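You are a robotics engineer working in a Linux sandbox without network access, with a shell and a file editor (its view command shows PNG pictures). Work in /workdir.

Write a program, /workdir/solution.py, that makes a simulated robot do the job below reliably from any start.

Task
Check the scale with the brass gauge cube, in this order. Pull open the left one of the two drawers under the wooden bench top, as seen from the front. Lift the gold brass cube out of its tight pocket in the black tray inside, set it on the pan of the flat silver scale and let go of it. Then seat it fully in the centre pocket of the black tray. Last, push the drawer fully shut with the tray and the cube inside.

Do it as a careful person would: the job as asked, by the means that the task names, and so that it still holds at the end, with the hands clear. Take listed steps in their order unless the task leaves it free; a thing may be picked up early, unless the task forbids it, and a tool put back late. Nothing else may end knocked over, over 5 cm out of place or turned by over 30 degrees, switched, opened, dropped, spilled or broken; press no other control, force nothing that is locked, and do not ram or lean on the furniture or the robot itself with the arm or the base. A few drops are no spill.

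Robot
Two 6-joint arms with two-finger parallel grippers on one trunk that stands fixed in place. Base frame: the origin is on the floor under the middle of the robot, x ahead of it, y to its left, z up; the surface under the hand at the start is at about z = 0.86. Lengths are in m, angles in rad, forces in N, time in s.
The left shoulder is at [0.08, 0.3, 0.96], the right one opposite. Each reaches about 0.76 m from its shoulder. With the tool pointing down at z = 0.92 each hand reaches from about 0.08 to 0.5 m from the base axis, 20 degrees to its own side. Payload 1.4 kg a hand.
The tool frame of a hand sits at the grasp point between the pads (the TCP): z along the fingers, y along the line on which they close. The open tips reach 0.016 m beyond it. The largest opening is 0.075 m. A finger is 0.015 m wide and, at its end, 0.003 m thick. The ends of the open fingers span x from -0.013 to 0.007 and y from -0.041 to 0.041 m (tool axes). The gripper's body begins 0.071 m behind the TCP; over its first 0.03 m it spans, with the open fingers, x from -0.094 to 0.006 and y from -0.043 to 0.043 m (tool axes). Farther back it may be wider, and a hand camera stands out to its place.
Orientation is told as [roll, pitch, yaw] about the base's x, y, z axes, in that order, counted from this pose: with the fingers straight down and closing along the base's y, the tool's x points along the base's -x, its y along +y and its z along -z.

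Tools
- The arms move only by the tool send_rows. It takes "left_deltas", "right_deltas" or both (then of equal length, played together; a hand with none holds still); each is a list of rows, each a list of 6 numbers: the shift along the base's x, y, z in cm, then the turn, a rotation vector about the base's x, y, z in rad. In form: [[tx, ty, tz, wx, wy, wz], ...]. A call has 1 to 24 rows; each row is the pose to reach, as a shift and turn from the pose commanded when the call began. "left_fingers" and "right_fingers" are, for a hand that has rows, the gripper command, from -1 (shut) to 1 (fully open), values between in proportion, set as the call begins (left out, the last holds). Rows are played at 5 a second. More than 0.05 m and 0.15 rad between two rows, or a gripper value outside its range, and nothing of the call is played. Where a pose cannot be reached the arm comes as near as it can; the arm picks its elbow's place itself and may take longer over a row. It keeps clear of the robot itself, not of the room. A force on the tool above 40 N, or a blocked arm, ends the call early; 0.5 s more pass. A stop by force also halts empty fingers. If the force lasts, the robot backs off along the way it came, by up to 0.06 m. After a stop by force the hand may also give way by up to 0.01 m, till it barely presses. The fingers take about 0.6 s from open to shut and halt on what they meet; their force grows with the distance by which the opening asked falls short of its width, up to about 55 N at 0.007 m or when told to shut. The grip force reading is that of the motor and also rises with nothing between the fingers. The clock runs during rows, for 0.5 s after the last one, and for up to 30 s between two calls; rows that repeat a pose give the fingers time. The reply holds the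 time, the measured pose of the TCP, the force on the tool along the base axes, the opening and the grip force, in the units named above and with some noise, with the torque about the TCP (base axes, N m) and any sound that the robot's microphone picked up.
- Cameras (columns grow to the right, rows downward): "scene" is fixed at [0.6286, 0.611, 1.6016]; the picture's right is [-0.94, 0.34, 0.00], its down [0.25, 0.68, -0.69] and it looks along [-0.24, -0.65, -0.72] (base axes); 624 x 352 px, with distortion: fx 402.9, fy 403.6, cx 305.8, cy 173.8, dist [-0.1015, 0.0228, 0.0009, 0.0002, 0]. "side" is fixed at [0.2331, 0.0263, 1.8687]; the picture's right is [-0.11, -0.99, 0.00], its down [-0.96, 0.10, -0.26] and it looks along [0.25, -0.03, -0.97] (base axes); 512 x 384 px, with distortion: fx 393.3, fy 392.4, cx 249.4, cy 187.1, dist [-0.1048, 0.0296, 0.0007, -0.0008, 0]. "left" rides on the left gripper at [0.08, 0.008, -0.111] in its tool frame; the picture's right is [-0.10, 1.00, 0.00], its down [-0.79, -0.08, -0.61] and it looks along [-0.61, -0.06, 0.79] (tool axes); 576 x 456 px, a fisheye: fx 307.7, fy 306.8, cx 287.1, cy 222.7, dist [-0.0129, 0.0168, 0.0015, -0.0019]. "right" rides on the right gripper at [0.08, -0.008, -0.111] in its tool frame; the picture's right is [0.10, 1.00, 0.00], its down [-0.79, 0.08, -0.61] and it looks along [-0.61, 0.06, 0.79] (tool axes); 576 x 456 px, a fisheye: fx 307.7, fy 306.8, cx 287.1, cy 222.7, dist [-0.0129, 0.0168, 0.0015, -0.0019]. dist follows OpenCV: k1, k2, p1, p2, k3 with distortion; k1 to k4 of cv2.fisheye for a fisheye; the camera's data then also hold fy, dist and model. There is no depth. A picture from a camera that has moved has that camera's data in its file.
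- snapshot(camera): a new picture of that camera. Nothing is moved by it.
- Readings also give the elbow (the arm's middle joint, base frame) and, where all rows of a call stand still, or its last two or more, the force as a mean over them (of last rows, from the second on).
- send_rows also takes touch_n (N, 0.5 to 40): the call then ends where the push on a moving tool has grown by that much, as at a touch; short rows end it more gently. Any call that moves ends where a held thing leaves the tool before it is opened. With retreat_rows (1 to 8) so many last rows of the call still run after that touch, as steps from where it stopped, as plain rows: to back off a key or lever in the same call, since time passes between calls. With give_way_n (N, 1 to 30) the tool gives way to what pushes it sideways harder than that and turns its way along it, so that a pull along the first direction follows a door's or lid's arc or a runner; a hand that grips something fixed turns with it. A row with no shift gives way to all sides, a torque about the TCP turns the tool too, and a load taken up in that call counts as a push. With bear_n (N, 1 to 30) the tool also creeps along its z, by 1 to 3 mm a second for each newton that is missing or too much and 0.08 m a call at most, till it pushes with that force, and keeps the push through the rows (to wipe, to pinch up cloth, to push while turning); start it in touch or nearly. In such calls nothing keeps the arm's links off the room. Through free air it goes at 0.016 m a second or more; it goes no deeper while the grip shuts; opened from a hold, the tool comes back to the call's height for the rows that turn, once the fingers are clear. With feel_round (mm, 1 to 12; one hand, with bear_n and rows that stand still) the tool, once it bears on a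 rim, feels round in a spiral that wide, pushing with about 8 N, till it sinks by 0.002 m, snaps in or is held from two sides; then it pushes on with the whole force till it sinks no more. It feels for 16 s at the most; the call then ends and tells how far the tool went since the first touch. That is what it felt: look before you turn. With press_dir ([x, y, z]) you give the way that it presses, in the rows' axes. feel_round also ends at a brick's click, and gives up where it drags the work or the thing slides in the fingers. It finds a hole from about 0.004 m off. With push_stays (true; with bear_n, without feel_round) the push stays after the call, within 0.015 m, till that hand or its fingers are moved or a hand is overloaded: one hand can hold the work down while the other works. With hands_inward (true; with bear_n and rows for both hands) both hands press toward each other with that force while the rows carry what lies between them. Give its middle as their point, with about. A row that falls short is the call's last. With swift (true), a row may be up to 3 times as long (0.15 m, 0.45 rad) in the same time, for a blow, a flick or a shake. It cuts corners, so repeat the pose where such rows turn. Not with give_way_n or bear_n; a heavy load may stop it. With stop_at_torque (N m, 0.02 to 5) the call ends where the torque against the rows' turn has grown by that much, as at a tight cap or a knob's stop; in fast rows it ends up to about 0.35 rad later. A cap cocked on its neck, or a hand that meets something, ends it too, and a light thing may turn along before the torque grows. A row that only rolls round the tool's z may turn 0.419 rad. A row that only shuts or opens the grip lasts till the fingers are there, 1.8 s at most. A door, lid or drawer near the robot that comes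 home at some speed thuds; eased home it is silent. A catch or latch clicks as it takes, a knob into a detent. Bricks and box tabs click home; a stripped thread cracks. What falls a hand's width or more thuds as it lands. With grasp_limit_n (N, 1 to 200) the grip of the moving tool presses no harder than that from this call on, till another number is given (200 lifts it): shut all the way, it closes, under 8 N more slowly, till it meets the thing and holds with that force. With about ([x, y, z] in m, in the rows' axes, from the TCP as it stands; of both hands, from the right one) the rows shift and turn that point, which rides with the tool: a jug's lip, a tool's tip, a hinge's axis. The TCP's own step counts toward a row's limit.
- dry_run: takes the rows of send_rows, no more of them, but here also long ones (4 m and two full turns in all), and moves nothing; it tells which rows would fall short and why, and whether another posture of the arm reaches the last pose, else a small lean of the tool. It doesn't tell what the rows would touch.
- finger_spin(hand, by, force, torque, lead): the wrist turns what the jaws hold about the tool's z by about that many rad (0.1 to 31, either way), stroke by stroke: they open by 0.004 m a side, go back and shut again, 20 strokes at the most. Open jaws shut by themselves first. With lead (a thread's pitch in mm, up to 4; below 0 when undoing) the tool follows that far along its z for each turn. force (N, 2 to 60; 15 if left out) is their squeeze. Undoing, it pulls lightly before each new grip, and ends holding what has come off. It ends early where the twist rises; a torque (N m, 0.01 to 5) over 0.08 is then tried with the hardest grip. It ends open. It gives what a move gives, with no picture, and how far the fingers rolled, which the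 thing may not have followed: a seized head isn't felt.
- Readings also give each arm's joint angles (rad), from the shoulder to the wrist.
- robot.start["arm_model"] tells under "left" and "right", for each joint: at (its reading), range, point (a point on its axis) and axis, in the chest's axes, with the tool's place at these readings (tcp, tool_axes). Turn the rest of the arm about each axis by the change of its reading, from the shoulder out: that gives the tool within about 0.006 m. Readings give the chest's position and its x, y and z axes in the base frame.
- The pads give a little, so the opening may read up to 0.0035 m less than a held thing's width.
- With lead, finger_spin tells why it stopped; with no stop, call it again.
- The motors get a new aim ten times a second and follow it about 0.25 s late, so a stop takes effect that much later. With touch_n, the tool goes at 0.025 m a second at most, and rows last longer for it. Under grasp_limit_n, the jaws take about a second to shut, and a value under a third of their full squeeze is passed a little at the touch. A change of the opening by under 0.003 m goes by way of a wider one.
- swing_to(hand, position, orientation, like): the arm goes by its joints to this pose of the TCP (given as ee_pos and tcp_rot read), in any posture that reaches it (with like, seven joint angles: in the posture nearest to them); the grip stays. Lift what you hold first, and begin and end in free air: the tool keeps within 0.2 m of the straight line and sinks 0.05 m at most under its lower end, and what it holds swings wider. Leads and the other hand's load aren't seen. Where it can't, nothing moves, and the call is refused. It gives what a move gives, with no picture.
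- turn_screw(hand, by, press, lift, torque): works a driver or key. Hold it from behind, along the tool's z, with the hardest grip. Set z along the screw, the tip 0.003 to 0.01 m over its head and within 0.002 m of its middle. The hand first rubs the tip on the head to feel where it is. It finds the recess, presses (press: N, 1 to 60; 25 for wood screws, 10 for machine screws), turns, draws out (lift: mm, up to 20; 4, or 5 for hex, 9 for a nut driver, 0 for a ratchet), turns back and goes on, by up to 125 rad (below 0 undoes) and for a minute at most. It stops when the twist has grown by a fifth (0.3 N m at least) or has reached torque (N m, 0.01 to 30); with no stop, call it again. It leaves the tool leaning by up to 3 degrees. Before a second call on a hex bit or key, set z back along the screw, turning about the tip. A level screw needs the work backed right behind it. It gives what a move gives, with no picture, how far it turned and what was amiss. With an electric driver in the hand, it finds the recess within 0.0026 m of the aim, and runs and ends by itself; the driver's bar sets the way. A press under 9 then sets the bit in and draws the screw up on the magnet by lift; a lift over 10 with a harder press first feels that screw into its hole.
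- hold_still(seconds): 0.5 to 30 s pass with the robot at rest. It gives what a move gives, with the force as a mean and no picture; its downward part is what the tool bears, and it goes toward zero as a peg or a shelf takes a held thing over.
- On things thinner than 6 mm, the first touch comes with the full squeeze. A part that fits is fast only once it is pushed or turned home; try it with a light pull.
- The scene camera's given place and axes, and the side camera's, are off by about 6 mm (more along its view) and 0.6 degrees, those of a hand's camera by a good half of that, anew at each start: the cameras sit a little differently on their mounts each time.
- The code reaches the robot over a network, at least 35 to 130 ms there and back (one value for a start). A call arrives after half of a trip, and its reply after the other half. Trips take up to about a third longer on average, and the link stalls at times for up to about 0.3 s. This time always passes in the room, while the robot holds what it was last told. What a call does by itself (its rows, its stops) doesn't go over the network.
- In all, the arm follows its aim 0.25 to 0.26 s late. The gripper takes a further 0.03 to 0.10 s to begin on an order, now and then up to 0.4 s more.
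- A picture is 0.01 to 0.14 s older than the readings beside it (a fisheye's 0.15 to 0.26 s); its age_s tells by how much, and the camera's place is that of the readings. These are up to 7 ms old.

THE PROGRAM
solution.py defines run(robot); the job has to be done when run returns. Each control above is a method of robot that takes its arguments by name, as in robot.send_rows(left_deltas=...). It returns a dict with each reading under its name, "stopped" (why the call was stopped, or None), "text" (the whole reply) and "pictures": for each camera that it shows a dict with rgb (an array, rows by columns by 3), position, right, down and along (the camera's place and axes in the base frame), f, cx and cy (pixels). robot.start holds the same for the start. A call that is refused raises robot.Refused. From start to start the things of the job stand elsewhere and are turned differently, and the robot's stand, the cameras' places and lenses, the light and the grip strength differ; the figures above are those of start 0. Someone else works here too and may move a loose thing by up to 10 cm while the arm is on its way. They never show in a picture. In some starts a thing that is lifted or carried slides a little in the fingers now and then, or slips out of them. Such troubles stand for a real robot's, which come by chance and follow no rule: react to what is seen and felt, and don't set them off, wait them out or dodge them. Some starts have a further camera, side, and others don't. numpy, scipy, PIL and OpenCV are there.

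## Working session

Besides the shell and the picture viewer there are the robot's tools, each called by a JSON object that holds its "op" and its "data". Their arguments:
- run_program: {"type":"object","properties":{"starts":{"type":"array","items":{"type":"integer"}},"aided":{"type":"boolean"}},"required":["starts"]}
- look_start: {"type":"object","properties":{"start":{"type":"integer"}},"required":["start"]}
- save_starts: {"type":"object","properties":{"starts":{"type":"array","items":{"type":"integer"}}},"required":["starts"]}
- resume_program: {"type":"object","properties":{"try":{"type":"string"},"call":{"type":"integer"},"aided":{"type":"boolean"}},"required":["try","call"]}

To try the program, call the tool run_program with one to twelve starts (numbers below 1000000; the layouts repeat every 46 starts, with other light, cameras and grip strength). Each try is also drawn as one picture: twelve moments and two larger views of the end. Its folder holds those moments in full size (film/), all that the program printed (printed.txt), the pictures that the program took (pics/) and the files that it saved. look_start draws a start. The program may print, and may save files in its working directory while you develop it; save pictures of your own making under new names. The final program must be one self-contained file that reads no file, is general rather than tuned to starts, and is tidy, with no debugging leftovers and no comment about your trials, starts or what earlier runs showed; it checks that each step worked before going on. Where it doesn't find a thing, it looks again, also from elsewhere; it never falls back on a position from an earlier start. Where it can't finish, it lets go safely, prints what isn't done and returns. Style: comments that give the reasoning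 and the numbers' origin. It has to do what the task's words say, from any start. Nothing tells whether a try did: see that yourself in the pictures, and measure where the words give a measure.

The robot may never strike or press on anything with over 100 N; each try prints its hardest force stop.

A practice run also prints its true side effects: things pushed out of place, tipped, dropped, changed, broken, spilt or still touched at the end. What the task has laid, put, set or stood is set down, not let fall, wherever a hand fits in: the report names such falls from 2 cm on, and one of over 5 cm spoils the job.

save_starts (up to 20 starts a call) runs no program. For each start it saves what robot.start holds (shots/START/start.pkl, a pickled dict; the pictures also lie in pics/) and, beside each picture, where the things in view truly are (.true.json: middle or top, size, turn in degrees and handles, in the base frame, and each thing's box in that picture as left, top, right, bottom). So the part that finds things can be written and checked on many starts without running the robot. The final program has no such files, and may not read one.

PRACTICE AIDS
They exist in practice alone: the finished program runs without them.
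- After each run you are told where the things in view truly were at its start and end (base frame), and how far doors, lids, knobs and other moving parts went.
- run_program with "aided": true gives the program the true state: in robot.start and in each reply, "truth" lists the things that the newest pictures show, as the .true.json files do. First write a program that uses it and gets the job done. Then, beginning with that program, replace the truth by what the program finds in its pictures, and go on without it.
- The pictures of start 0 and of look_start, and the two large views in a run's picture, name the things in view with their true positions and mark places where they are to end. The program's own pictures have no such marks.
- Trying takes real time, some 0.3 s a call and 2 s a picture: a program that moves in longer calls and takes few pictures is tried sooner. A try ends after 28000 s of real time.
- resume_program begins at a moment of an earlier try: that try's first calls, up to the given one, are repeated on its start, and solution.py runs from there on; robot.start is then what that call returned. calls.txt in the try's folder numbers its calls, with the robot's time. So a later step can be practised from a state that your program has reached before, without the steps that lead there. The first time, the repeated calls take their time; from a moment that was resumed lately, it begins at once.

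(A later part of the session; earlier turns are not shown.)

```bash
cd /workdir; cat src/10_geometry.py src/20_world.py src/40_arm.py src/50_room.py
```

```text
import copy
import itertools
import time
from typing import NamedTuple

import cv2
import numpy as np
from scipy.spatial.transform import Rotation

# ---------------------------------------------------------------------------
# Poses
# ---------------------------------------------------------------------------

DEG = np.pi / 180
FORWARD, LEFTWARD, UP = np.eye(3)
TOOL_DOWN = np.diag([-1.0, 1.0, -1.0])  # the tool's axes at roll = pitch = yaw = 0


def about(axis, angle):
    """Rotation matrices about axis 0, 1 or 2, for one angle or an array of them."""
    angle = np.asarray(angle, float)
    i, j = (axis + 1) % 3, (axis + 2) % 3
    R = np.zeros(angle.shape + (3, 3))
    R[..., axis, axis] = 1
    R[..., i, i] = R[..., j, j] = np.cos(angle)
    R[..., j, i] = np.sin(angle)
    R[..., i, j] = -np.sin(angle)
    return R


def turn(vector):
    return Rotation.from_rotvec(np.array(vector, float)).as_matrix()


def turn_vector(R):
    return Rotation.from_matrix(R).as_rotvec()


def unit(vectors):
    return vectors / np.maximum(np.linalg.norm(vectors, axis=-1, keepdims=True), 1e-12)


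def wrapped(angle, period=2 * np.pi):
    return (angle + period / 2) % period - period / 2


class Pose(NamedTuple):
    """A frame: its origin p, and its axes as the columns of R."""
    p: np.ndarray
    R: np.ndarray

    def place(self, points):
        return np.asarray(points, float) @ self.R.T + self.p

    def local(self, points):
        return (np.asarray(points, float) - self.p) @ self.R

    def __matmul__(self, other):
        return Pose(self.place(other.p), self.R @ other.R)

    def inverse(self):
        return Pose(-self.p @ self.R, self.R.T)

    def shifted(self, by):
        return Pose(self.p + by, self.R)

    @property
    def yaw(self):
        return np.arctan2(self.R[1, 0] - self.R[0, 1], self.R[0, 0] + self.R[1, 1])


def upright(p, yaw=0.0):
    return Pose(np.array(p, float), about(2, yaw))


ORIGIN = upright((0, 0, 0))


def pivoted(point, R):
    """The motion that turns by R about this point."""
    return Pose(point - R @ point, R)


def pointing(yaw, tilt):
    """Tool axes with the fingers tilted from straight down toward the heading yaw.
    The jaws close level, and the hand's camera hangs on the side opposite the heading."""
    return about(2, yaw) @ about(1, -np.asarray(tilt)) @ TOOL_DOWN


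def corners(low, high):
    return np.array(list(itertools.product(*zip(low, high))), float)


# ---------------------------------------------------------------------------
# Sizes of the things (m).  Where they stand is always found in the pictures.
# ---------------------------------------------------------------------------

# The bench's frame lies on the floor under the middle of the shut left handle:
# x runs into the bench, y to the left as seen from the front.
BENCH_TOP, SLAB_BOTTOM = 0.86, 0.825
BENCH_EDGE = -0.016                     # the top overhangs the handle by this much
BENCH_LEFT_END = 0.446
HANDLE_HEIGHT, HANDLE_LENGTH = 0.758, 0.128
PANEL_FRONT, PANEL_BACK = 0.037, 0.055  # the two faces of the drawer's front panel
PANEL_BOTTOM, PANEL_TOP = 0.70, 0.815
RAIL_FRONT, RAIL_BOTTOM = 0.067, 0.68   # the frame's rail under the drawers
DRAWER_HALF_WIDTH = 0.33                # to the inner faces of its side walls
DRAWER_FLOOR, WALL_TOP = 0.707, 0.795
DRAWER_TRAVEL = 0.445

CUBE, CUBE_ROUNDING = 0.025, 0.001
CUBE_DARK_RIM = 0.0003                  # so much of its rounded edges does not show as gold
# The tray's frame lies in the middle of its top face; it has 3 x 3 pockets.
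TRAY_SIDE, TRAY_THICKNESS = 0.136, 0.011
POCKET_PITCH, POCKET_SIDE, POCKET_DEPTH = 0.042, 0.028, 0.003
TRAY_TOP = DRAWER_FLOOR + TRAY_THICKNESS
# The scale's frame lies in the middle of its top face, with x away from the display.
SCALE_SIZE, SCALE_TOP, SCALE_PLATE = (0.22, 0.17), 0.878, 0.004
PAN_MIDDLE, PAN_SIZE = np.array([0.018, 0.0, 0.0]), np.array([0.146, 0.14])


# ---------------------------------------------------------------------------
# The arms' build (lengths and ranges from the robot's arm model)
# ---------------------------------------------------------------------------

SIGN = {"left": 1, "right": -1}
SHOULDER = {side: np.array([0.06, 0.3 * sign, 0.96]) for side, sign in SIGN.items()}
SHOULDER_OFFSET, UPPER_ARM, WRIST_LINK = 0.02, 0.264, 0.074
FOREARM, FOREARM_CRANK = np.hypot(0.245, 0.06), np.arctan2(0.06, 0.245)
WRIST_TO_TCP = np.array([0.044, 0, 0.1663])
# Joints: heading, lift, elbow bend, nod, sway, roll.
# With the elbow bent by under 0.3 rad, small moves take large swings of the joints and
# their friction reads as a large force; keeping that bend costs only 0.006 m of reach.
JOINT_LOW = np.array([-2.5, -1.535, 0.3, -1.535, -1.535, -2.059])
JOINT_HIGH = np.array([2.5, 2.059, 2.81, 1.535, 1.535, 2.059])
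LONGEST_SPAN = (UPPER_ARM + FOREARM) * np.cos(JOINT_LOW[2] / 2)


def joints_for(side, P, R):
    """Joint angles for tool poses, and the room left: the angle to the nearest joint limit,
    where a centimetre of spare reach counts as 0.2 rad.  Negative means out of reach."""
    wrist = P - R @ WRIST_TO_TCP - SHOULDER[side]
    heading = np.arctan2(wrist[..., 1], wrist[..., 0])
    M = about(2, -heading) @ R @ TOOL_DOWN
    pitch = np.arctan2(M[..., 0, 2], M[..., 2, 2])
    sway = -np.arcsin(np.clip(M[..., 1, 2], -1, 1))
    roll = np.arctan2(M[..., 1, 0], M[..., 1, 1])
    out = np.hypot(wrist[..., 0], wrist[..., 1]) - SHOULDER_OFFSET + WRIST_LINK * np.sin(pitch)
    up = wrist[..., 2] + WRIST_LINK * np.cos(pitch)
    span = np.hypot(out, up)
    bend = np.arccos(np.clip((span ** 2 - UPPER_ARM ** 2 - FOREARM ** 2)
                             / (2 * UPPER_ARM * FOREARM), -1, 1))
    lift = np.arctan2(out, up) - np.arctan2(FOREARM * np.sin(bend),
                                            UPPER_ARM + FOREARM * np.cos(bend))
    nod = wrapped(pitch - lift - bend - FOREARM_CRANK + np.pi)
    joints = np.stack([heading, lift, bend, nod, sway, roll], -1)
    room = np.minimum(joints - JOINT_LOW, JOINT_HIGH - joints)
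    room[..., 2] = np.minimum(20 * (LONGEST_SPAN - span), JOINT_HIGH[2] - bend)
    return joints, room.min(-1)


def chain(side, joints):
    """Tool places and axes for joint angles, and points along the arm."""
    heading, lift, bend, nod, sway, roll = np.moveaxis(joints, -1, 0)
    pitch = nod + lift + bend + FOREARM_CRANK - np.pi
    plane = about(2, heading)

    def way(angle):
        return plane[..., 0] * np.sin(angle)[..., None] + UP * np.cos(angle)[..., None]

    elbow = SHOULDER[side] + SHOULDER_OFFSET * plane[..., 0] + UPPER_ARM * way(lift)
    knuckle = elbow + FOREARM * way(lift + bend)
    wrist = knuckle - WRIST_LINK * way(pitch)
    motor = wrist + 0.06 * way(pitch + np.pi / 2)
    R = plane @ about(1, pitch) @ about(0, sway) @ about(2, roll) @ TOOL_DOWN
    along = [elbow + share * (knuckle - elbow) for share in (0, 0.25, 0.5, 0.75, 1)]
    return wrist + R @ WRIST_TO_TCP, R, np.stack(along + [wrist, motor], -2)


ARM_RADII = [0.05, 0.04, 0.04, 0.04, 0.05, 0.04, 0.04]
# Balls (x, y, z, radius) in the tool's frame that cover a finger (y from its pad; the
# first two are its tip), and the gripper's body with the camera on its stalk.
FINGER_BALLS = np.array([[0.003, 0.001, 0.012, 0.004], [-0.009, 0.001, 0.012, 0.004],
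                         [-0.001, 0.005, -0.018, 0.008], [-0.026, 0.005, -0.02, 0.008],
                         [-0.004, 0.011, -0.046, 0.012], [-0.045, 0.011, -0.04, 0.012],
                         [-0.08, 0.011, -0.049, 0.012]])
BODY_BALLS = np.array([[x, y, -0.078, 0.021] for x in (-0.014, -0.074) for y in (-0.026, 0.026)]
                      + [[-0.044, 0, z, 0.031] for z in (-0.105, -0.135)]
                      + [[x, 0, -0.117, 0.012] for x in (0.0, 0.03, 0.055)]
                      + [[0.085, 0, -0.118, 0.021]])
TIPS, FINGERS = 4, 2 * len(FINGER_BALLS)  # so many of an arm's balls come first


def balls(side, joints, gap, lean):
    """Middles and radii of balls that cover the arm at these joint readings, where the
    readings lean the hand by this much."""
    P, R, arm = chain(side, joints)
    fingers = (FINGER_BALLS + [0, gap / 2, 0, 0])[:, None] * [[1, 1, 1, 1], [1, -1, 1, 1]]
    hand = np.vstack([fingers.reshape(-1, 4), BODY_BALLS])
    middles = P[..., None, :] + hand[:, :3] @ np.swapaxes(R, -1, -2) @ lean
    return np.concatenate([middles, arm], -2), np.r_[hand[:, 3], ARM_RADII]


# ---------------------------------------------------------------------------
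# Obstacles
# ---------------------------------------------------------------------------

# Boxes as (low corner, high corner).  The robot's own: shoulder beam, column and mast.
BEAM_FRONT = 0.167
TRUNK = [((-0.07, -0.425, 0.81), (BEAM_FRONT, 0.425, 0.89)),
         ((-0.07, -0.07, 0), (0.07, 0.07, 0.81)), ((-0.06, -0.03, 0.89), (0.0, 0.03, 2.0))]
# The bench: its top, what is under it, the second drawer's handle, and the tall
# instruments along its back.
BENCH = [((BENCH_EDGE, -1.2, SLAB_BOTTOM), (0.8, BENCH_LEFT_END, BENCH_TOP)),
         ((PANEL_FRONT, -1.2, 0), (0.8, BENCH_LEFT_END, SLAB_BOTTOM)),
         ((-0.006, -0.78, 0.745), (PANEL_FRONT, -0.64, 0.77)),
         ((0.28, -1.2, BENCH_TOP), (0.8, BENCH_LEFT_END, 1.4))]
DRAWER = [((PANEL_FRONT, -0.35, PANEL_BOTTOM), (PANEL_BACK, 0.35, PANEL_TOP)),
          ((PANEL_BACK, -0.34, PANEL_BOTTOM), (0.55, -DRAWER_HALF_WIDTH, WALL_TOP)),
          ((PANEL_BACK, DRAWER_HALF_WIDTH, PANEL_BOTTOM), (0.55, 0.34, WALL_TOP)),
          ((PANEL_BACK, -0.34, PANEL_BOTTOM), (0.55, 0.34, DRAWER_FLOOR))]
HANDLE = [((-0.006, -0.07, 0.745), (PANEL_FRONT, 0.07, 0.77))]
# The tray is as high as the cubes in it, and the scale as its button.
TRAY = [((-TRAY_SIDE / 2, -TRAY_SIDE / 2, -TRAY_THICKNESS),
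         (TRAY_SIDE / 2, TRAY_SIDE / 2, CUBE - POCKET_DEPTH))]
SCALE = [((-SCALE_SIZE[0] / 2, -SCALE_SIZE[1] / 2, BENCH_TOP - SCALE_TOP),
          (SCALE_SIZE[0] / 2, SCALE_SIZE[1] / 2, 0.003))]


def distance(points, boxes):
    """From each point to the nearest box; negative inside one."""
    nearest = np.inf
    for low, high in boxes:
        x, y, z = (np.maximum(a - points[..., i], points[..., i] - b)
                   for i, (a, b) in enumerate(zip(low, high)))
        outside = np.sqrt(np.maximum(x, 0) ** 2 + np.maximum(y, 0) ** 2 + np.maximum(z, 0) ** 2)
        nearest = np.minimum(nearest, outside + np.minimum(np.maximum(np.maximum(x, y), z), 0))
    return nearest


def widest_opening(bench):
    """How far the drawer can come out before its front meets the robot's shoulder beam."""
    out = np.arange(0, DRAWER_TRAVEL - 0.005, 0.005)
    rim = np.linspace((PANEL_FRONT, -0.335, PANEL_TOP), (PANEL_FRONT, 0.335, PANEL_TOP), 15)
    free = bench.place(rim - out[:, None, None] * FORWARD)[..., 0].min(1) > BEAM_FRONT
    return out[max(np.cumprod(free).sum() - 1, 0)]


class Stand:
    """The tray or the scale: a flat thing for the cube to stand on, by which a hand also
    takes its bearings.  Its top, the cube's foot on it and the ground round it are heights."""

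    def __init__(self, name, find, boxes, top, foot, ground):
        self.name, self.find, self.boxes = name, find, boxes
        self.top, self.foot, self.ground = top, foot, ground
        self.pose, self.lost = None, True

    def put(self, pose):
        self.pose, self.lost = upright([*pose.p[:2], self.top], pose.yaw), False

    def footing(self, point):
        """The height at which a cube at this point stands."""
        on_it = self.pose is not None and distance(self.pose.local(point) * [1, 1, 0], self.boxes) < 0
        return self.foot if on_it else self.ground


class Room:
    """What is known of the workplace.  Places of things are kept in the bench's frame."""

    def __init__(self):
        self.opening = 0.0
        self.tray = Stand("tray", find_tray, TRAY, TRAY_TOP, TRAY_TOP - POCKET_DEPTH, DRAWER_FLOOR)
        self.scale = Stand("scale", find_scale, SCALE, SCALE_TOP, SCALE_TOP, BENCH_TOP)
        self.cube = None
        self.arms = []

    def stand_near(self, point):
        return self.scale if point[2] > SLAB_BOTTOM else self.tray

    def slide_to(self, opening):
        """Note a new opening of the drawer; what lies in it goes along."""
        by, self.opening = (self.opening - opening) * FORWARD, opening
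        if self.tray.pose is not None:
            self.tray.pose = self.tray.pose.shifted(by)
        if self.cube is not None and self.cube.p[2] < SLAB_BOTTOM:
            self.cube = self.cube.shifted(by)

    def clearance(self, arm, joints, gap, working=False, opening=None):
        """The least distance of the arm from anything, for each set of joint angles.
        At work, the fingertips may touch, and the fingers may go between the cubes."""
        middles, radii = balls(arm.side, joints, gap, arm.lean)
        on_bench = arm.bench.local(middles)
        opening = np.asarray(self.opening if opening is None else opening)
        in_drawer = on_bench + opening[..., None, None] * FORWARD
        # The controller keeps a centimetre or so from the trunk by itself.
        found = [distance(middles, TRUNK) - 0.01, distance(on_bench, BENCH + self.clutter()),
                 distance(in_drawer, DRAWER)]
        fine = [distance(in_drawer, HANDLE)]
        for stand, group in ((self.tray, fine), (self.scale, found)):
            if stand.pose is not None:
                group.append(distance(stand.pose.local(on_bench), stand.boxes))
        found = np.min(found, 0)
        first = FINGERS if working else 0
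        found[..., first:] = np.minimum(found, np.min(fine, 0))[..., first:]
        return (found - radii)[..., TIPS if working else 0:].min(-1)

    def clutter(self):
        """Hand tools up to 0.09 m high may lie on the top, except right beside the scale."""
        spans = [(-1.2, BENCH_LEFT_END)]
        if self.scale.pose is not None:
            middle = self.scale.pose.p[1]
            spans = [(-1.2, middle - 0.22), (middle + 0.33, BENCH_LEFT_END)]
        return [((0.0, low, BENCH_TOP), (0.8, high, BENCH_TOP + 0.09)) for low, high in spans]

    def in_sight(self, eye, points):
        """Whether points show from eye, past the drawer's rim and the edge of the top."""
        def at(height):
            share = (height - points[..., 2:]) / np.maximum((eye - points)[..., 2:], 1e-3)
            return points + np.clip(share, 0, 1) * (eye - points)

        return (points[..., 2] > SLAB_BOTTOM) | (
            (at(PANEL_TOP)[..., 0] > PANEL_BACK - self.opening)
            & (abs(at(WALL_TOP)[..., 1]) < DRAWER_HALF_WIDTH)
            & (np.maximum(at(SLAB_BOTTOM), at(BENCH_TOP))[..., 0] < BENCH_EDGE))

    def open_spots(self):
        """Places all over the drawer's floor and the front of the top, 0.04 m apart."""
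        return np.array(
            [(x, y, DRAWER_FLOOR) for x in np.arange(PANEL_BACK - self.opening + 0.02, 0.08, 0.04)
             for y in np.arange(-0.3, 0.31, 0.04)]
            + [(x, y, BENCH_TOP) for x in np.arange(0, 0.25, 0.04)
               for y in np.arange(-0.5, 0.31, 0.04)])

    def overhang(self, points):
        """How far points lie outside the ground plan of the open drawer and the top behind it."""
        side = DRAWER_HALF_WIDTH - 0.04
        plan = [((PANEL_BACK - self.opening + 0.04, -side, 0), (0.8, side, 2)),
                ((BENCH_EDGE + 0.04, -1.2, 0), (0.8, side, 2))]
        return np.maximum(distance(points, plan), 0)
```

```bash
cd /workdir; cat src/60_motion.py src/70_plan.py src/72_transfer.py
```

```text
# ---------------------------------------------------------------------------
# Moving
# ---------------------------------------------------------------------------

FULL_GAP = 0.075
SAG = 0.01 * UP  # the tool usually rests so far under its command


class Trouble(Exception):
    """A step did not work out; its caller may look again and retry."""


def backing(R):
    """The way to back off from work: halfway between upward and along the fingers."""
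    return unit(UP - R[..., 2])


class Arm:
    """One arm.  Its pose and aim, and the goals of its moves, are in terms of its readings.
    The tool truly lies some millimetres and some degrees off those: the first is taken up
    in where this arm places the bench, and the second in its lean."""

    def __init__(self, robot, side, room):
        self.robot, self.side, self.room = robot, side, room
        self.bench = upright((2, 0, 0))  # out of reach, until it is found
        self.lean = np.eye(3)
        self.clicks = 0
        self.read(robot.start)
        self.aim = self.pose
        picture = robot.start["pictures"][side]
        self.mount = self.camera_pose(picture).inverse() @ self.pose
        # Folded up at its own side, it is out of the other arm's way.
        self.rest = Pose(np.array([0.24, 0.44 * SIGN[side], 1.1]),
                         pointing(0.65 * SIGN[side], 35 * DEG))
        self.random = np.random.default_rng(0)
        room.arms.append(self)

    @staticmethod
    def camera_pose(picture):
        axes = np.array([picture[name] for name in ("right", "down", "along")], float)
        return Pose(np.array(picture["position"], float), turn(turn_vector(axes.T)))

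    def read(self, reply):
        R = Rotation.from_euler("xyz", reply[self.side + "_tcp_rot"]).as_matrix() @ TOOL_DOWN
        self.pose = Pose(np.array(reply[self.side + "_ee_pos"], float), R)
        self.gap = reply[self.side + "_finger_gap"]

    @property
    def joints(self):
        return joints_for(self.side, *self.pose)[0]

    @property
    def other(self):
        return next(arm for arm in self.room.arms if arm is not self)

    def bounds(self):
        middles, radii = balls(self.side, self.joints, self.gap, self.lean)
        return (middles - radii[:, None]).min(0), (middles + radii[:, None]).max(0)

    @property
    def tool(self):
        """The tool's true pose in the bench's frame."""
        return Pose(self.bench.local(self.pose.p), (self.lean @ self.bench.R).T @ self.pose.R)

    def reading(self, tool):
        """What the readings say when the tool has this pose in the bench's frame."""
        return Pose(self.bench.place(tool.p), self.lean @ self.bench.R @ tool.R)

    def adopt(self, tool):
        """Take the tool to have this pose in the bench's frame just now."""
        self.bench = self.bench.shifted(self.pose.p - self.bench.place(tool.p))
        self.lean = self.pose.R @ (self.bench.R @ tool.R).T

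    def look(self):
        """A picture from the hand, told in the bench's frame."""
        time.sleep(0.4)  # a picture is up to 0.26 s old, and the arm has only just stopped
        picture = self.robot.snapshot(camera=self.side)["pictures"][self.side]
        self.pose = self.camera_pose(picture) @ self.mount
        view = View(picture, self.pose, self.gap)
        view.refer_to(self.pose @ self.tool.inverse())
        return view

    def within_reach(self, pose):
        joints, room = joints_for(self.side, *pose)
        if room > 0.02:
            return pose
        straighter = max(JOINT_LOW[2] + 0.02 - joints[2], 0)
        joints = joints - straighter / 2 * np.array([0, 1, 0, 1, 0, 0])
        return Pose(*chain(self.side, np.clip(joints, JOINT_LOW + 0.02, JOINT_HIGH - 0.02))[:2])

    def follow(self, poses, gap=None, **options):
        """Play poses, five a second.  Tells whether the arm got through them."""
        if gap is not None:
            options[self.side + "_fingers"] = float(np.clip(2 * gap / FULL_GAP - 1, -1, 1))
        for first in range(0, len(poses), 24):
            part = poses[first:first + 24]
            rows = [np.r_[100 * (p - self.aim.p), turn_vector(R @ self.aim.R.T)].tolist()
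                    for p, R in part]
            try:
                reply = self.robot.send_rows(**{self.side + "_deltas": rows}, **options)
            except self.robot.Refused as refusal:
                raise Trouble(f"a move was refused ({refusal})") from None
            self.read(reply)
            self.clicks += "click" in reply["text"]
            if reply["stopped"] or "out of reach" in reply["text"]:
                self.aim = self.pose  # the command now lies about where the tool got to
                return False
            self.aim = part[-1]
        return True

    def line(self, *goals, step=0.02, **options):
        """Command straight ways through goals, in rows of at most step (m) and 0.12 rad."""
        poses = [self.aim]
        for goal in map(self.within_reach, goals):
            start = poses[-1]
            shift, spin = goal.p - start.p, turn_vector(goal.R @ start.R.T)
            count = 1 + int(max(np.linalg.norm(shift) / step, np.linalg.norm(spin) / 0.12))
            poses += [Pose(start.p + share * shift, turn(share * spin) @ start.R)
                      for share in np.arange(1, count + 1) / count]
        return self.follow(poses[1:], **options)

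    def grip(self, gap, rows=4, **options):
        self.follow([self.aim] * rows, gap, **options)

    def press(self, way, force, within=0.1):
        """Creep along way, by this much at most, until a catch clicks, or the tool stands still
        and bears on something with this much more force than before."""
        start, clicks = self.pose.p, self.clicks
        while (self.pose.p - start) @ way < within:
            before = self.pose.p
            self.follow([self.aim] * 6, bear_n=force, press_dir=way.tolist())
            self.aim = self.pose
            if (self.pose.p - before) @ way < 0.0015 or self.clicks > clicks:
                return
        raise Trouble(f"the {self.side} hand met nothing where it pressed")

    def withdraw(self, by):
        self.nudge(self.pose.shifted(by * backing(self.pose.R)))

    def lift(self, by):
        """Rise by about so much.  The first centimetres of command may only undo the joints'
        friction, and a straight move would come out crooked, so the shoulder alone does it."""
        goal, lever = self.pose.p[2] + by, np.linalg.norm((self.pose.p - SHOULDER[self.side])[:2])
        for _ in range(7):
            if self.pose.p[2] < goal - 0.002:
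                joints = joints_for(self.side, *self.aim)[0]
                joints[1] -= max(goal - self.pose.p[2], 0.006) / lever
                if not self.line(Pose(*chain(self.side, joints)[:2]), step=0.005):
                    raise Trouble(f"the {self.side} hand was stopped as it rose")

    def nudge(self, goal, step=0.01, **options):
        """Move by what is missing to goal.  Friction and sag hold the tool off its command;
        that lead is kept, within 0.022 m and 0.1 rad of the usual, which also bounds any push."""
        lead, twist = self.aim.p - self.pose.p - SAG, turn_vector(self.aim.R @ self.pose.R.T)
        lead *= min(1, 0.022 / max(np.linalg.norm(lead), 1e-9))
        twist *= min(1, 0.1 / max(np.linalg.norm(twist), 1e-9))
        return self.line(Pose(goal.p + SAG + lead, turn(twist) @ goal.R), step=step, **options)

    def haul(self, goal):
        """Draw a load on to goal, letting the command lead by as much as that takes, and
        then ease off, so that the hand does not spring away when it lets go."""
        for _ in range(2):
            missing = goal - self.pose.p
            if np.linalg.norm(missing) < 0.005 or not self.line(self.aim.shifted(missing)):
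                break
        self.line(self.aim.shifted((self.pose.p - self.aim.p) * [0.7, 0.7, 0]))

    def settle(self, goal, tolerance=0.002, rounds=3, **options):
        for _ in range(rounds):
            if not self.nudge(goal, **options):
                return False
            if np.linalg.norm(goal.p - self.pose.p) < tolerance:
                break
        return True

    def route(self, goal, gap, loaded):
        """Joint angles at the corners of a short way to goal that keeps off the obstacles:
        two corners between its ends are drawn at random, ever nearer the best so far."""
        start, (end, room) = joints_for(self.side, *self.aim)[0], joints_for(self.side, *goal)
        if room < -0.4:
            raise Trouble(f"a place is out of the {self.side} arm's reach")
        end = joints_for(self.side, *self.within_reach(goal))[0]
        best = np.linspace(start, end, 4)
        for spread in (0, 0.5, 0.3, 0.2, 0.1, 0.05):
            ways = np.tile(best, (150 if spread else 1, 1, 1))
            ways[1:, 1:3] = np.clip(ways[1:, 1:3] + spread * (
                self.random.normal(size=(len(ways) - 1, 1, 6))
                + 0.6 * self.random.normal(size=(len(ways) - 1, 2, 6))),
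                JOINT_LOW + 0.1, JOINT_HIGH - 0.1)
            joints = np.concatenate([np.linspace(ways[:, i], ways[:, i + 1], 12, axis=1)
                                     for i in range(3)], 1)
            P = chain(self.side, joints)[0]
            steps = (np.linalg.norm(np.diff(P, axis=1), axis=-1)
                     + 0.1 * np.linalg.norm(np.diff(joints, axis=1), axis=-1))
            middles, radii = balls(self.side, joints, gap, self.lean)
            clear = np.minimum(self.room.clearance(self, joints, gap),
                               (distance(middles, [self.other.bounds()]) - radii).min(-1))
            # The readings may be 0.02 m off, so coming within 0.05 m begins to cost.
            toll = 1 + (np.maximum(0.05 - clear, 0) / 0.01) ** 2 + 200 * (clear < 0)
            if loaded:  # carry low, over a surface, and rather not over the other cubes
                load = self.bench.local(P)
                beside = distance(self.room.tray.pose.local(load) * [1, 1, 0], TRAY)
                toll += (300 * self.room.overhang(load) + 10 * np.maximum(P[..., 2] - SCALE_TOP, 0)
                         + 50 * np.clip(0.03 - beside, 0, 0.04))
            choice = np.argmin(np.sum(steps * (toll[:, 1:] + toll[:, :-1]), 1))
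            best, clear = ways[choice], clear[choice]
            if not spread and not loaded and clear.min() > 0.045:
                break
        if clear.min() < min(clear[0], clear[-1], 0.015) - 0.01:
            raise Trouble(f"the {self.side} arm finds no free way")
        return best

    def swing(self, corners_, step, gap=None):
        """Go through joint angles in rows of at most step (m) and 0.13 rad."""
        fine = np.vstack([np.linspace(a, b, 200) for a, b in zip(corners_, corners_[1:])])
        P, R, _ = chain(self.side, fine)
        turns = np.linalg.norm(turn_vector(R[1:] @ np.swapaxes(R[:-1], 1, 2)), axis=-1)
        rows = np.cumsum(np.maximum(np.linalg.norm(np.diff(P, axis=0), axis=-1) / step,
                                    turns / 0.13))
        picks = np.searchsorted(rows, np.linspace(0, rows[-1], int(rows[-1]) + 2)[1:-1]) + 1
        return self.follow([Pose(P[i], R[i]) for i in [*picks, -1]], gap)

    def travel(self, goal, gap=None, loaded=False):
        """Go to goal round the obstacles."""
        if np.linalg.norm(self.aim.p - self.pose.p) > 0.02:
            self.aim = self.pose  # pressing has moved the command by an untold amount
        for _ in range(3):
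            way = self.route(goal, max(self.gap, gap or 0), loaded)
            if self.swing(way, 0.025 if loaded else 0.04, gap):
                return
            if loaded and self.gap < CUBE / 2:
                raise Trouble("the cube has slipped out of the fingers")
        raise Trouble(f"the {self.side} arm was stopped on its way")

    @property
    def parked(self):
        return np.linalg.norm(self.aim.p - self.rest.p) < 0.02

    def park(self):
        if not self.parked:
            self.travel(self.rest)


# ---------------------------------------------------------------------------
# Choosing tool poses, in the bench's frame
# ---------------------------------------------------------------------------

EYE = np.array([0.08, 0.0, -0.111])     # a hand's camera in its tool's frame
SIGHT = np.array([-0.31, 0.0, 0.951])   # the middle of its view that the gripper leaves free
HANDLE_GAP = 0.05
OUT_OF_THE_QUESTION = 1000              # as a cost


def vantage(arm, target, range_, tilt):
    """The cost of a tool pose, and that pose, from which the arm's camera sees target from
    about range_ away with the fingers near this tilt."""
    toward = np.arctan2(*(target - arm.bench.local(SHOULDER[arm.side]))[1::-1])
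    headings, tilts, ranges = np.array(list(itertools.product(
        toward + np.arange(-90, 91, 15) * DEG, np.arange(-20, 61, 5) * DEG, (1, 1.15, 1.3, 1.5)))).T
    R = pointing(headings, tilts)
    P = target - (range_ * ranges)[:, None] * (R @ SIGHT) - R @ EYE
    joints, room = joints_for(arm.side, *arm.reading(Pose(P, R)))
    clear = arm.room.clearance(arm, joints, FULL_GAP)
    hidden = ~arm.room.in_sight(P + R @ EYE, target)
    cost = (abs(tilts - tilt) + 0.3 * abs(wrapped(headings)) + ranges + 3 * hidden
            + 10 * np.maximum(0.25 - room, 0) + 100 * np.maximum(0.05 - clear, 0))
    best = np.argmin(cost)
    return cost[best], Pose(P[best], R[best])


def plan_pull(arm):
    """The arm's best way to draw the handle out: (merit, tool poses).
    The jaws close on the bar from above and below, nearly level to pass under the top,
    and pivot down about it on the way so that the wrist stays off the trunk."""
    out = np.arange(0, widest_opening(arm.bench) + 0.005, 0.01)
    options = np.array(list(itertools.product(
        (-90, 90), range(-40, 41, 10), (70, 78, 86), (10, 20, 30, 45, 60), (-0.02, 0, 0.02))))
    roll, swivel, first, last = options.T[:4, :, None] * DEG
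    aside = options[:, 4:]
    tilt = first + (last - first) * np.clip((out - 0.03) / 0.35, 0, 1)
    R = pointing(0, tilt) @ about(2, roll) @ about(1, swivel)
    P = np.stack(np.broadcast_arrays(0.003 - out, aside, HANDLE_HEIGHT), -1)
    joints, room = joints_for(arm.side, *arm.reading(Pose(P, R)))
    before = joints_for(arm.side, *arm.reading(Pose(P[:, 0] - 0.1 * R[:, 0, :, 2], R[:, 0])))[1]
    # The pads reach 0.016 m beyond the TCP, so a grip 0.007 m short still holds.  If even that
    # seems out of reach, the nearest will do for a closer look.
    least = min(-0.14, room[:, 0].max() - 0.2)
    usable = np.flatnonzero((room[:, 0] > least) & (before > 0.1))
    if not len(usable):
        return -np.inf, []
    joints, room = joints[usable], room[usable]
    free = arm.room.clearance(arm, joints, 0.012, True, out) > 0.008
    count = np.cumprod(free & ((room > 0.15) | (out < 0.03)), 1).sum(1)
    under_top = arm.room.clearance(arm, joints[:, 0], HANDLE_GAP, True, 0.0)
    merit = (0.01 * count + 3 * np.minimum(under_top, 0.02)
             + 0.2 * np.minimum(room[:, 0], 0.3) + np.minimum(room[:, 0], 0)
             - (0.05 * abs(swivel) + 0.5 * abs(aside) + 0.02 * (first - last))[usable, 0])
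    best = np.argmax(merit)
    return merit[best], [Pose(p, r) for p, r in zip(P[usable[best]], R[usable[best]])][:count[best]]


def strain(arm, P, R, gap, opening=None):
    """What it costs to work at tool poses near obstacles or joint limits.
    The balls overstate the arm, and a grip a centimetre short still holds, so a
    slightly negative clearance or room is dear but not ruled out."""
    joints, room = joints_for(arm.side, *arm.reading(Pose(P, R)))
    clear, usable = np.full(room.shape, -0.01), room > -0.3
    if opening is not None:
        opening = np.broadcast_to(opening, room.shape)[usable]
    if usable.any():
        clear[usable] = arm.room.clearance(arm, joints[usable], gap, True, opening)
    shortfalls = ((0.03 - clear) / 0.01, (0.008 - clear) / 0.002, (0.3 - room) / 0.1, -room / 0.02)
    return sum(np.maximum(s, 0) ** 2 for s in shortfalls) + OUT_OF_THE_QUESTION * (clear < -0.006)


def best_way(costs, P, R):
    best = np.argmin(costs)
    return costs[best], [Pose(p, r) for p, r in zip(*(
        np.broadcast_to(a, P.shape[:2] + a.shape[2:])[best] for a in (P, R)))]


def plan_slide(arm, to):
    """The arm's best way to move the drawer by its rim, where the handle is too near the
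    trunk: (cost, tool poses, the first and the last above the rim)."""
    out = np.r_[arm.room.opening, np.linspace(arm.room.opening, to, 5), to]
    rise = np.array([0.05, 0, 0, 0, 0, 0, 0.05]) - 0.012
    grips = [(x, side * (DRAWER_HALF_WIDTH + 0.005), WALL_TOP, heading, tilt)
             for x in np.arange(0.1, 0.36, 0.02) for side in (1, -1) for heading in (0, 180)
             for tilt in (0, 15, 30, 45)]
    grips += [((PANEL_FRONT + PANEL_BACK) / 2, y, PANEL_TOP, heading, tilt)
              for y in np.arange(-0.28, 0.29, 0.04) for heading in (-90, 90) for tilt in (0, 15, 30)]
    grips = np.array(grips)[:, None]
    P = grips[..., :3] - out[:, None] * FORWARD + rise[:, None] * UP
    R = pointing(grips[..., 3] * DEG, grips[..., 4] * DEG)
    return best_way(strain(arm, P, R, FULL_GAP, out).max(1) + grips[:, 0, 4] / 60, P, R)


def plan_push(arm, opening):
    """The arm's best way to push the drawer shut with its closed fingertips, beside the
    handle: (cost, tool poses, the first two in front of the panel).
    The fingers start steep, between the trunk and the panel, and end flat, under the top."""
    out = np.r_[opening + 0.03, opening + 0.03, np.linspace(opening, 0, 12)]
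    options = np.array(list(itertools.product(
        (-90, 0, 90), (-30, 0, 30), (5, 20, 40, 60), (60, 75), (-0.3, -0.21, -0.12, 0.12, 0.21, 0.3))))
    roll, heading, first, last = options.T[:4, :, None] * DEG
    R = pointing(heading, last + (first - last) * np.minimum(out / opening, 1)) @ about(2, roll)
    tips = np.stack(np.broadcast_arrays(PANEL_FRONT - out, options[:, 4:], 0.775), -1)
    tips[:, 0, 2] += 0.07
    P = tips - R @ [0, 0, 0.016]
    costs = strain(arm, P, R, 0.0, np.minimum(out - 0.02, opening))
    return best_way(costs.max(1) + costs.mean(1) + (abs(heading) + 0.5 * (last - first))[:, 0], P, R)


# Carrying the cube.  The arms reach the pan only with the fingers tilted, often further
# than there is room for in the drawer.  A cube set down somewhat aslant rocks flat when
# let go; where that is not enough, it rests on the drawer's floor for a new grip.

TILTS = np.arange(-8, 69, 4) * DEG
WORK_GAP = 0.046                        # 0.01 m to spare on either side of the cube
HOLD = np.array([-0.003, 0.0, 0.006])   # the middle of the pads' ends, in the tool's frame
STAND_OFF = 0.11                        # a hand first looks from here: its reading may be 0.04 m off
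POCKET_SLANT = 16 * DEG                 # of the cube, as it enters the pocket corner first
POCKET_ROLL = 11 * DEG
TIP_RISE = 0.011                        # of the fingertips over the cube's foot


def gripping(middle, heading, tilt):
    """Tool places and axes for a grip on a standing cube."""
    R = pointing(heading, tilt)
    below = np.asarray(0.01 * (np.cos(tilt) + abs(np.sin(tilt))))  # lowest tip, from HOLD
    return middle - R @ HOLD + UP * (below[..., None] + TIP_RISE - CUBE / 2), R


def tipped(cube, slant, side=0):
    """A standing cube's pose, tipped back by slant on one lower edge or, if it is also
    rolled to its left (side 1) or right (-1), on one corner."""
    corner = CUBE / 2 * np.array([-np.sign(slant), side, -1])
    return cube @ pivoted(corner, about(0, -side * POCKET_ROLL) @ about(1, -slant))


def grip_tilt(held):
    """The fingers' tilt at which a cube with this pose in the tool's frame is upright."""
    return np.arctan2(-held.R[0, 2], -held.R[2, 2])


class Sites:
    """Poses (bench frame) at which the cube may stand, with the cost of each, and the
    effort of a grip there by [arm, site, face, tilt]."""

    def __init__(self, room, cubes, costs=0.0, exact=False):
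        self.cubes, self.exact = cubes, exact
        self.costs = costs + np.zeros(len(cubes))
        self.headings = np.array([cube.yaw for cube in cubes])[:, None] + np.arange(4) * np.pi / 2
        middles = np.array([cube.p for cube in cubes])[:, None, None]
        P, R = gripping(middles, self.headings[..., None], TILTS)
        self.effort = np.array([np.max([strain(arm, P + back * backing(R), R, WORK_GAP)
                                        for back in (0, 0.035, 0.07, STAND_OFF)], 0)
                                for arm in room.arms])
        # The more the fingers tilt, the flatter the camera looks and the worse it judges range.
        self.effort += (np.maximum(TILTS, 0) / ((15 if exact else 60) * DEG)) ** 2
        self.effort += 30 * ~room.in_sight(P + R @ EYE + 0.06 * backing(R), middles - CUBE / 2 * UP)

    def setting(self, arm, held):
        """The cost, by [site, face, tilt], of setting down a cube gripped at tilt held."""
        aslant = abs(TILTS - held)
        amiss = (aslant - POCKET_SLANT) / (6.5 * DEG) if self.exact else aslant / (29 * DEG)
        return (self.effort[arm] + self.costs[:, None, None] + 6 * amiss ** 2
                + OUT_OF_THE_QUESTION * (abs(amiss) > 1))

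    def taking(self, onward):
        """The cost, by [arm, site, face, tilt], of taking the cube on to one of onward."""
        later = [[min(sites.setting(arm, held).min() for sites in onward) for held in TILTS]
                 for arm in range(2)]
        return self.effort + np.array(later)[:, None, None]

    def leading_to(self, onward):
        self.costs = self.costs + self.taking(onward).min((0, 2, 3))
        return self


def pocket(tray):
    """The pose of a cube seated in the tray's centre pocket."""
    return tray @ upright(UP * (CUBE / 2 - POCKET_DEPTH))


def resting_sites(room, random):
    """Spots on the drawer's floor, clear of its walls and of the tray."""
    spots = random.uniform([PANEL_BACK - room.opening + 0.06, -DRAWER_HALF_WIDTH + 0.06, 0],
                           [BENCH_EDGE - 0.05, DRAWER_HALF_WIDTH - 0.06, 0], (150, 3))
    spots += UP * (DRAWER_FLOOR + CUBE / 2)
    apart = distance(room.tray.pose.local(spots), TRAY)
    chosen = np.argsort(abs(apart - 0.09) + random.uniform(0, 0.2, len(spots)) + (apart < 0.05))[:60]
    return Sites(room, [upright(spots[i], random.uniform(0, np.pi / 2)) for i in chosen],
                 2.5 + 3 * apart[chosen] + OUT_OF_THE_QUESTION * (apart[chosen] < 0.05))


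def destinations(room, weighed):
    """Where the cube may go next, each site priced with all that has to follow it."""
    random = np.random.default_rng(0)
    rests = resting_sites(room, random)
    onward = [Sites(room, [pocket(room.tray.pose)], exact=True)]
    onward.append(copy.copy(rests).leading_to(onward))
    if weighed:
        return onward
    # The cube's middle stays 0.023 m inside the pan's edge, and nearer its middle is better.
    spots = np.array(list(itertools.product((-0.05, -0.035, -0.02, 0), (-0.04, -0.02, 0, 0.02, 0.04),
                                            np.arange(0, 90, 15) * DEG)))
    pan = Sites(room, [room.scale.pose @ upright(PAN_MIDDLE + [x, y, CUBE / 2], yaw)
                       for x, y, yaw in spots], (spots[:, 0] ** 2 + spots[:, 1] ** 2) / 0.04 ** 2)
    onward = [pan.leading_to(onward)]
    return onward + [rests.leading_to(onward)]


def cheapest(costs):
    return np.unravel_index(np.argmin(costs), costs.shape)
```

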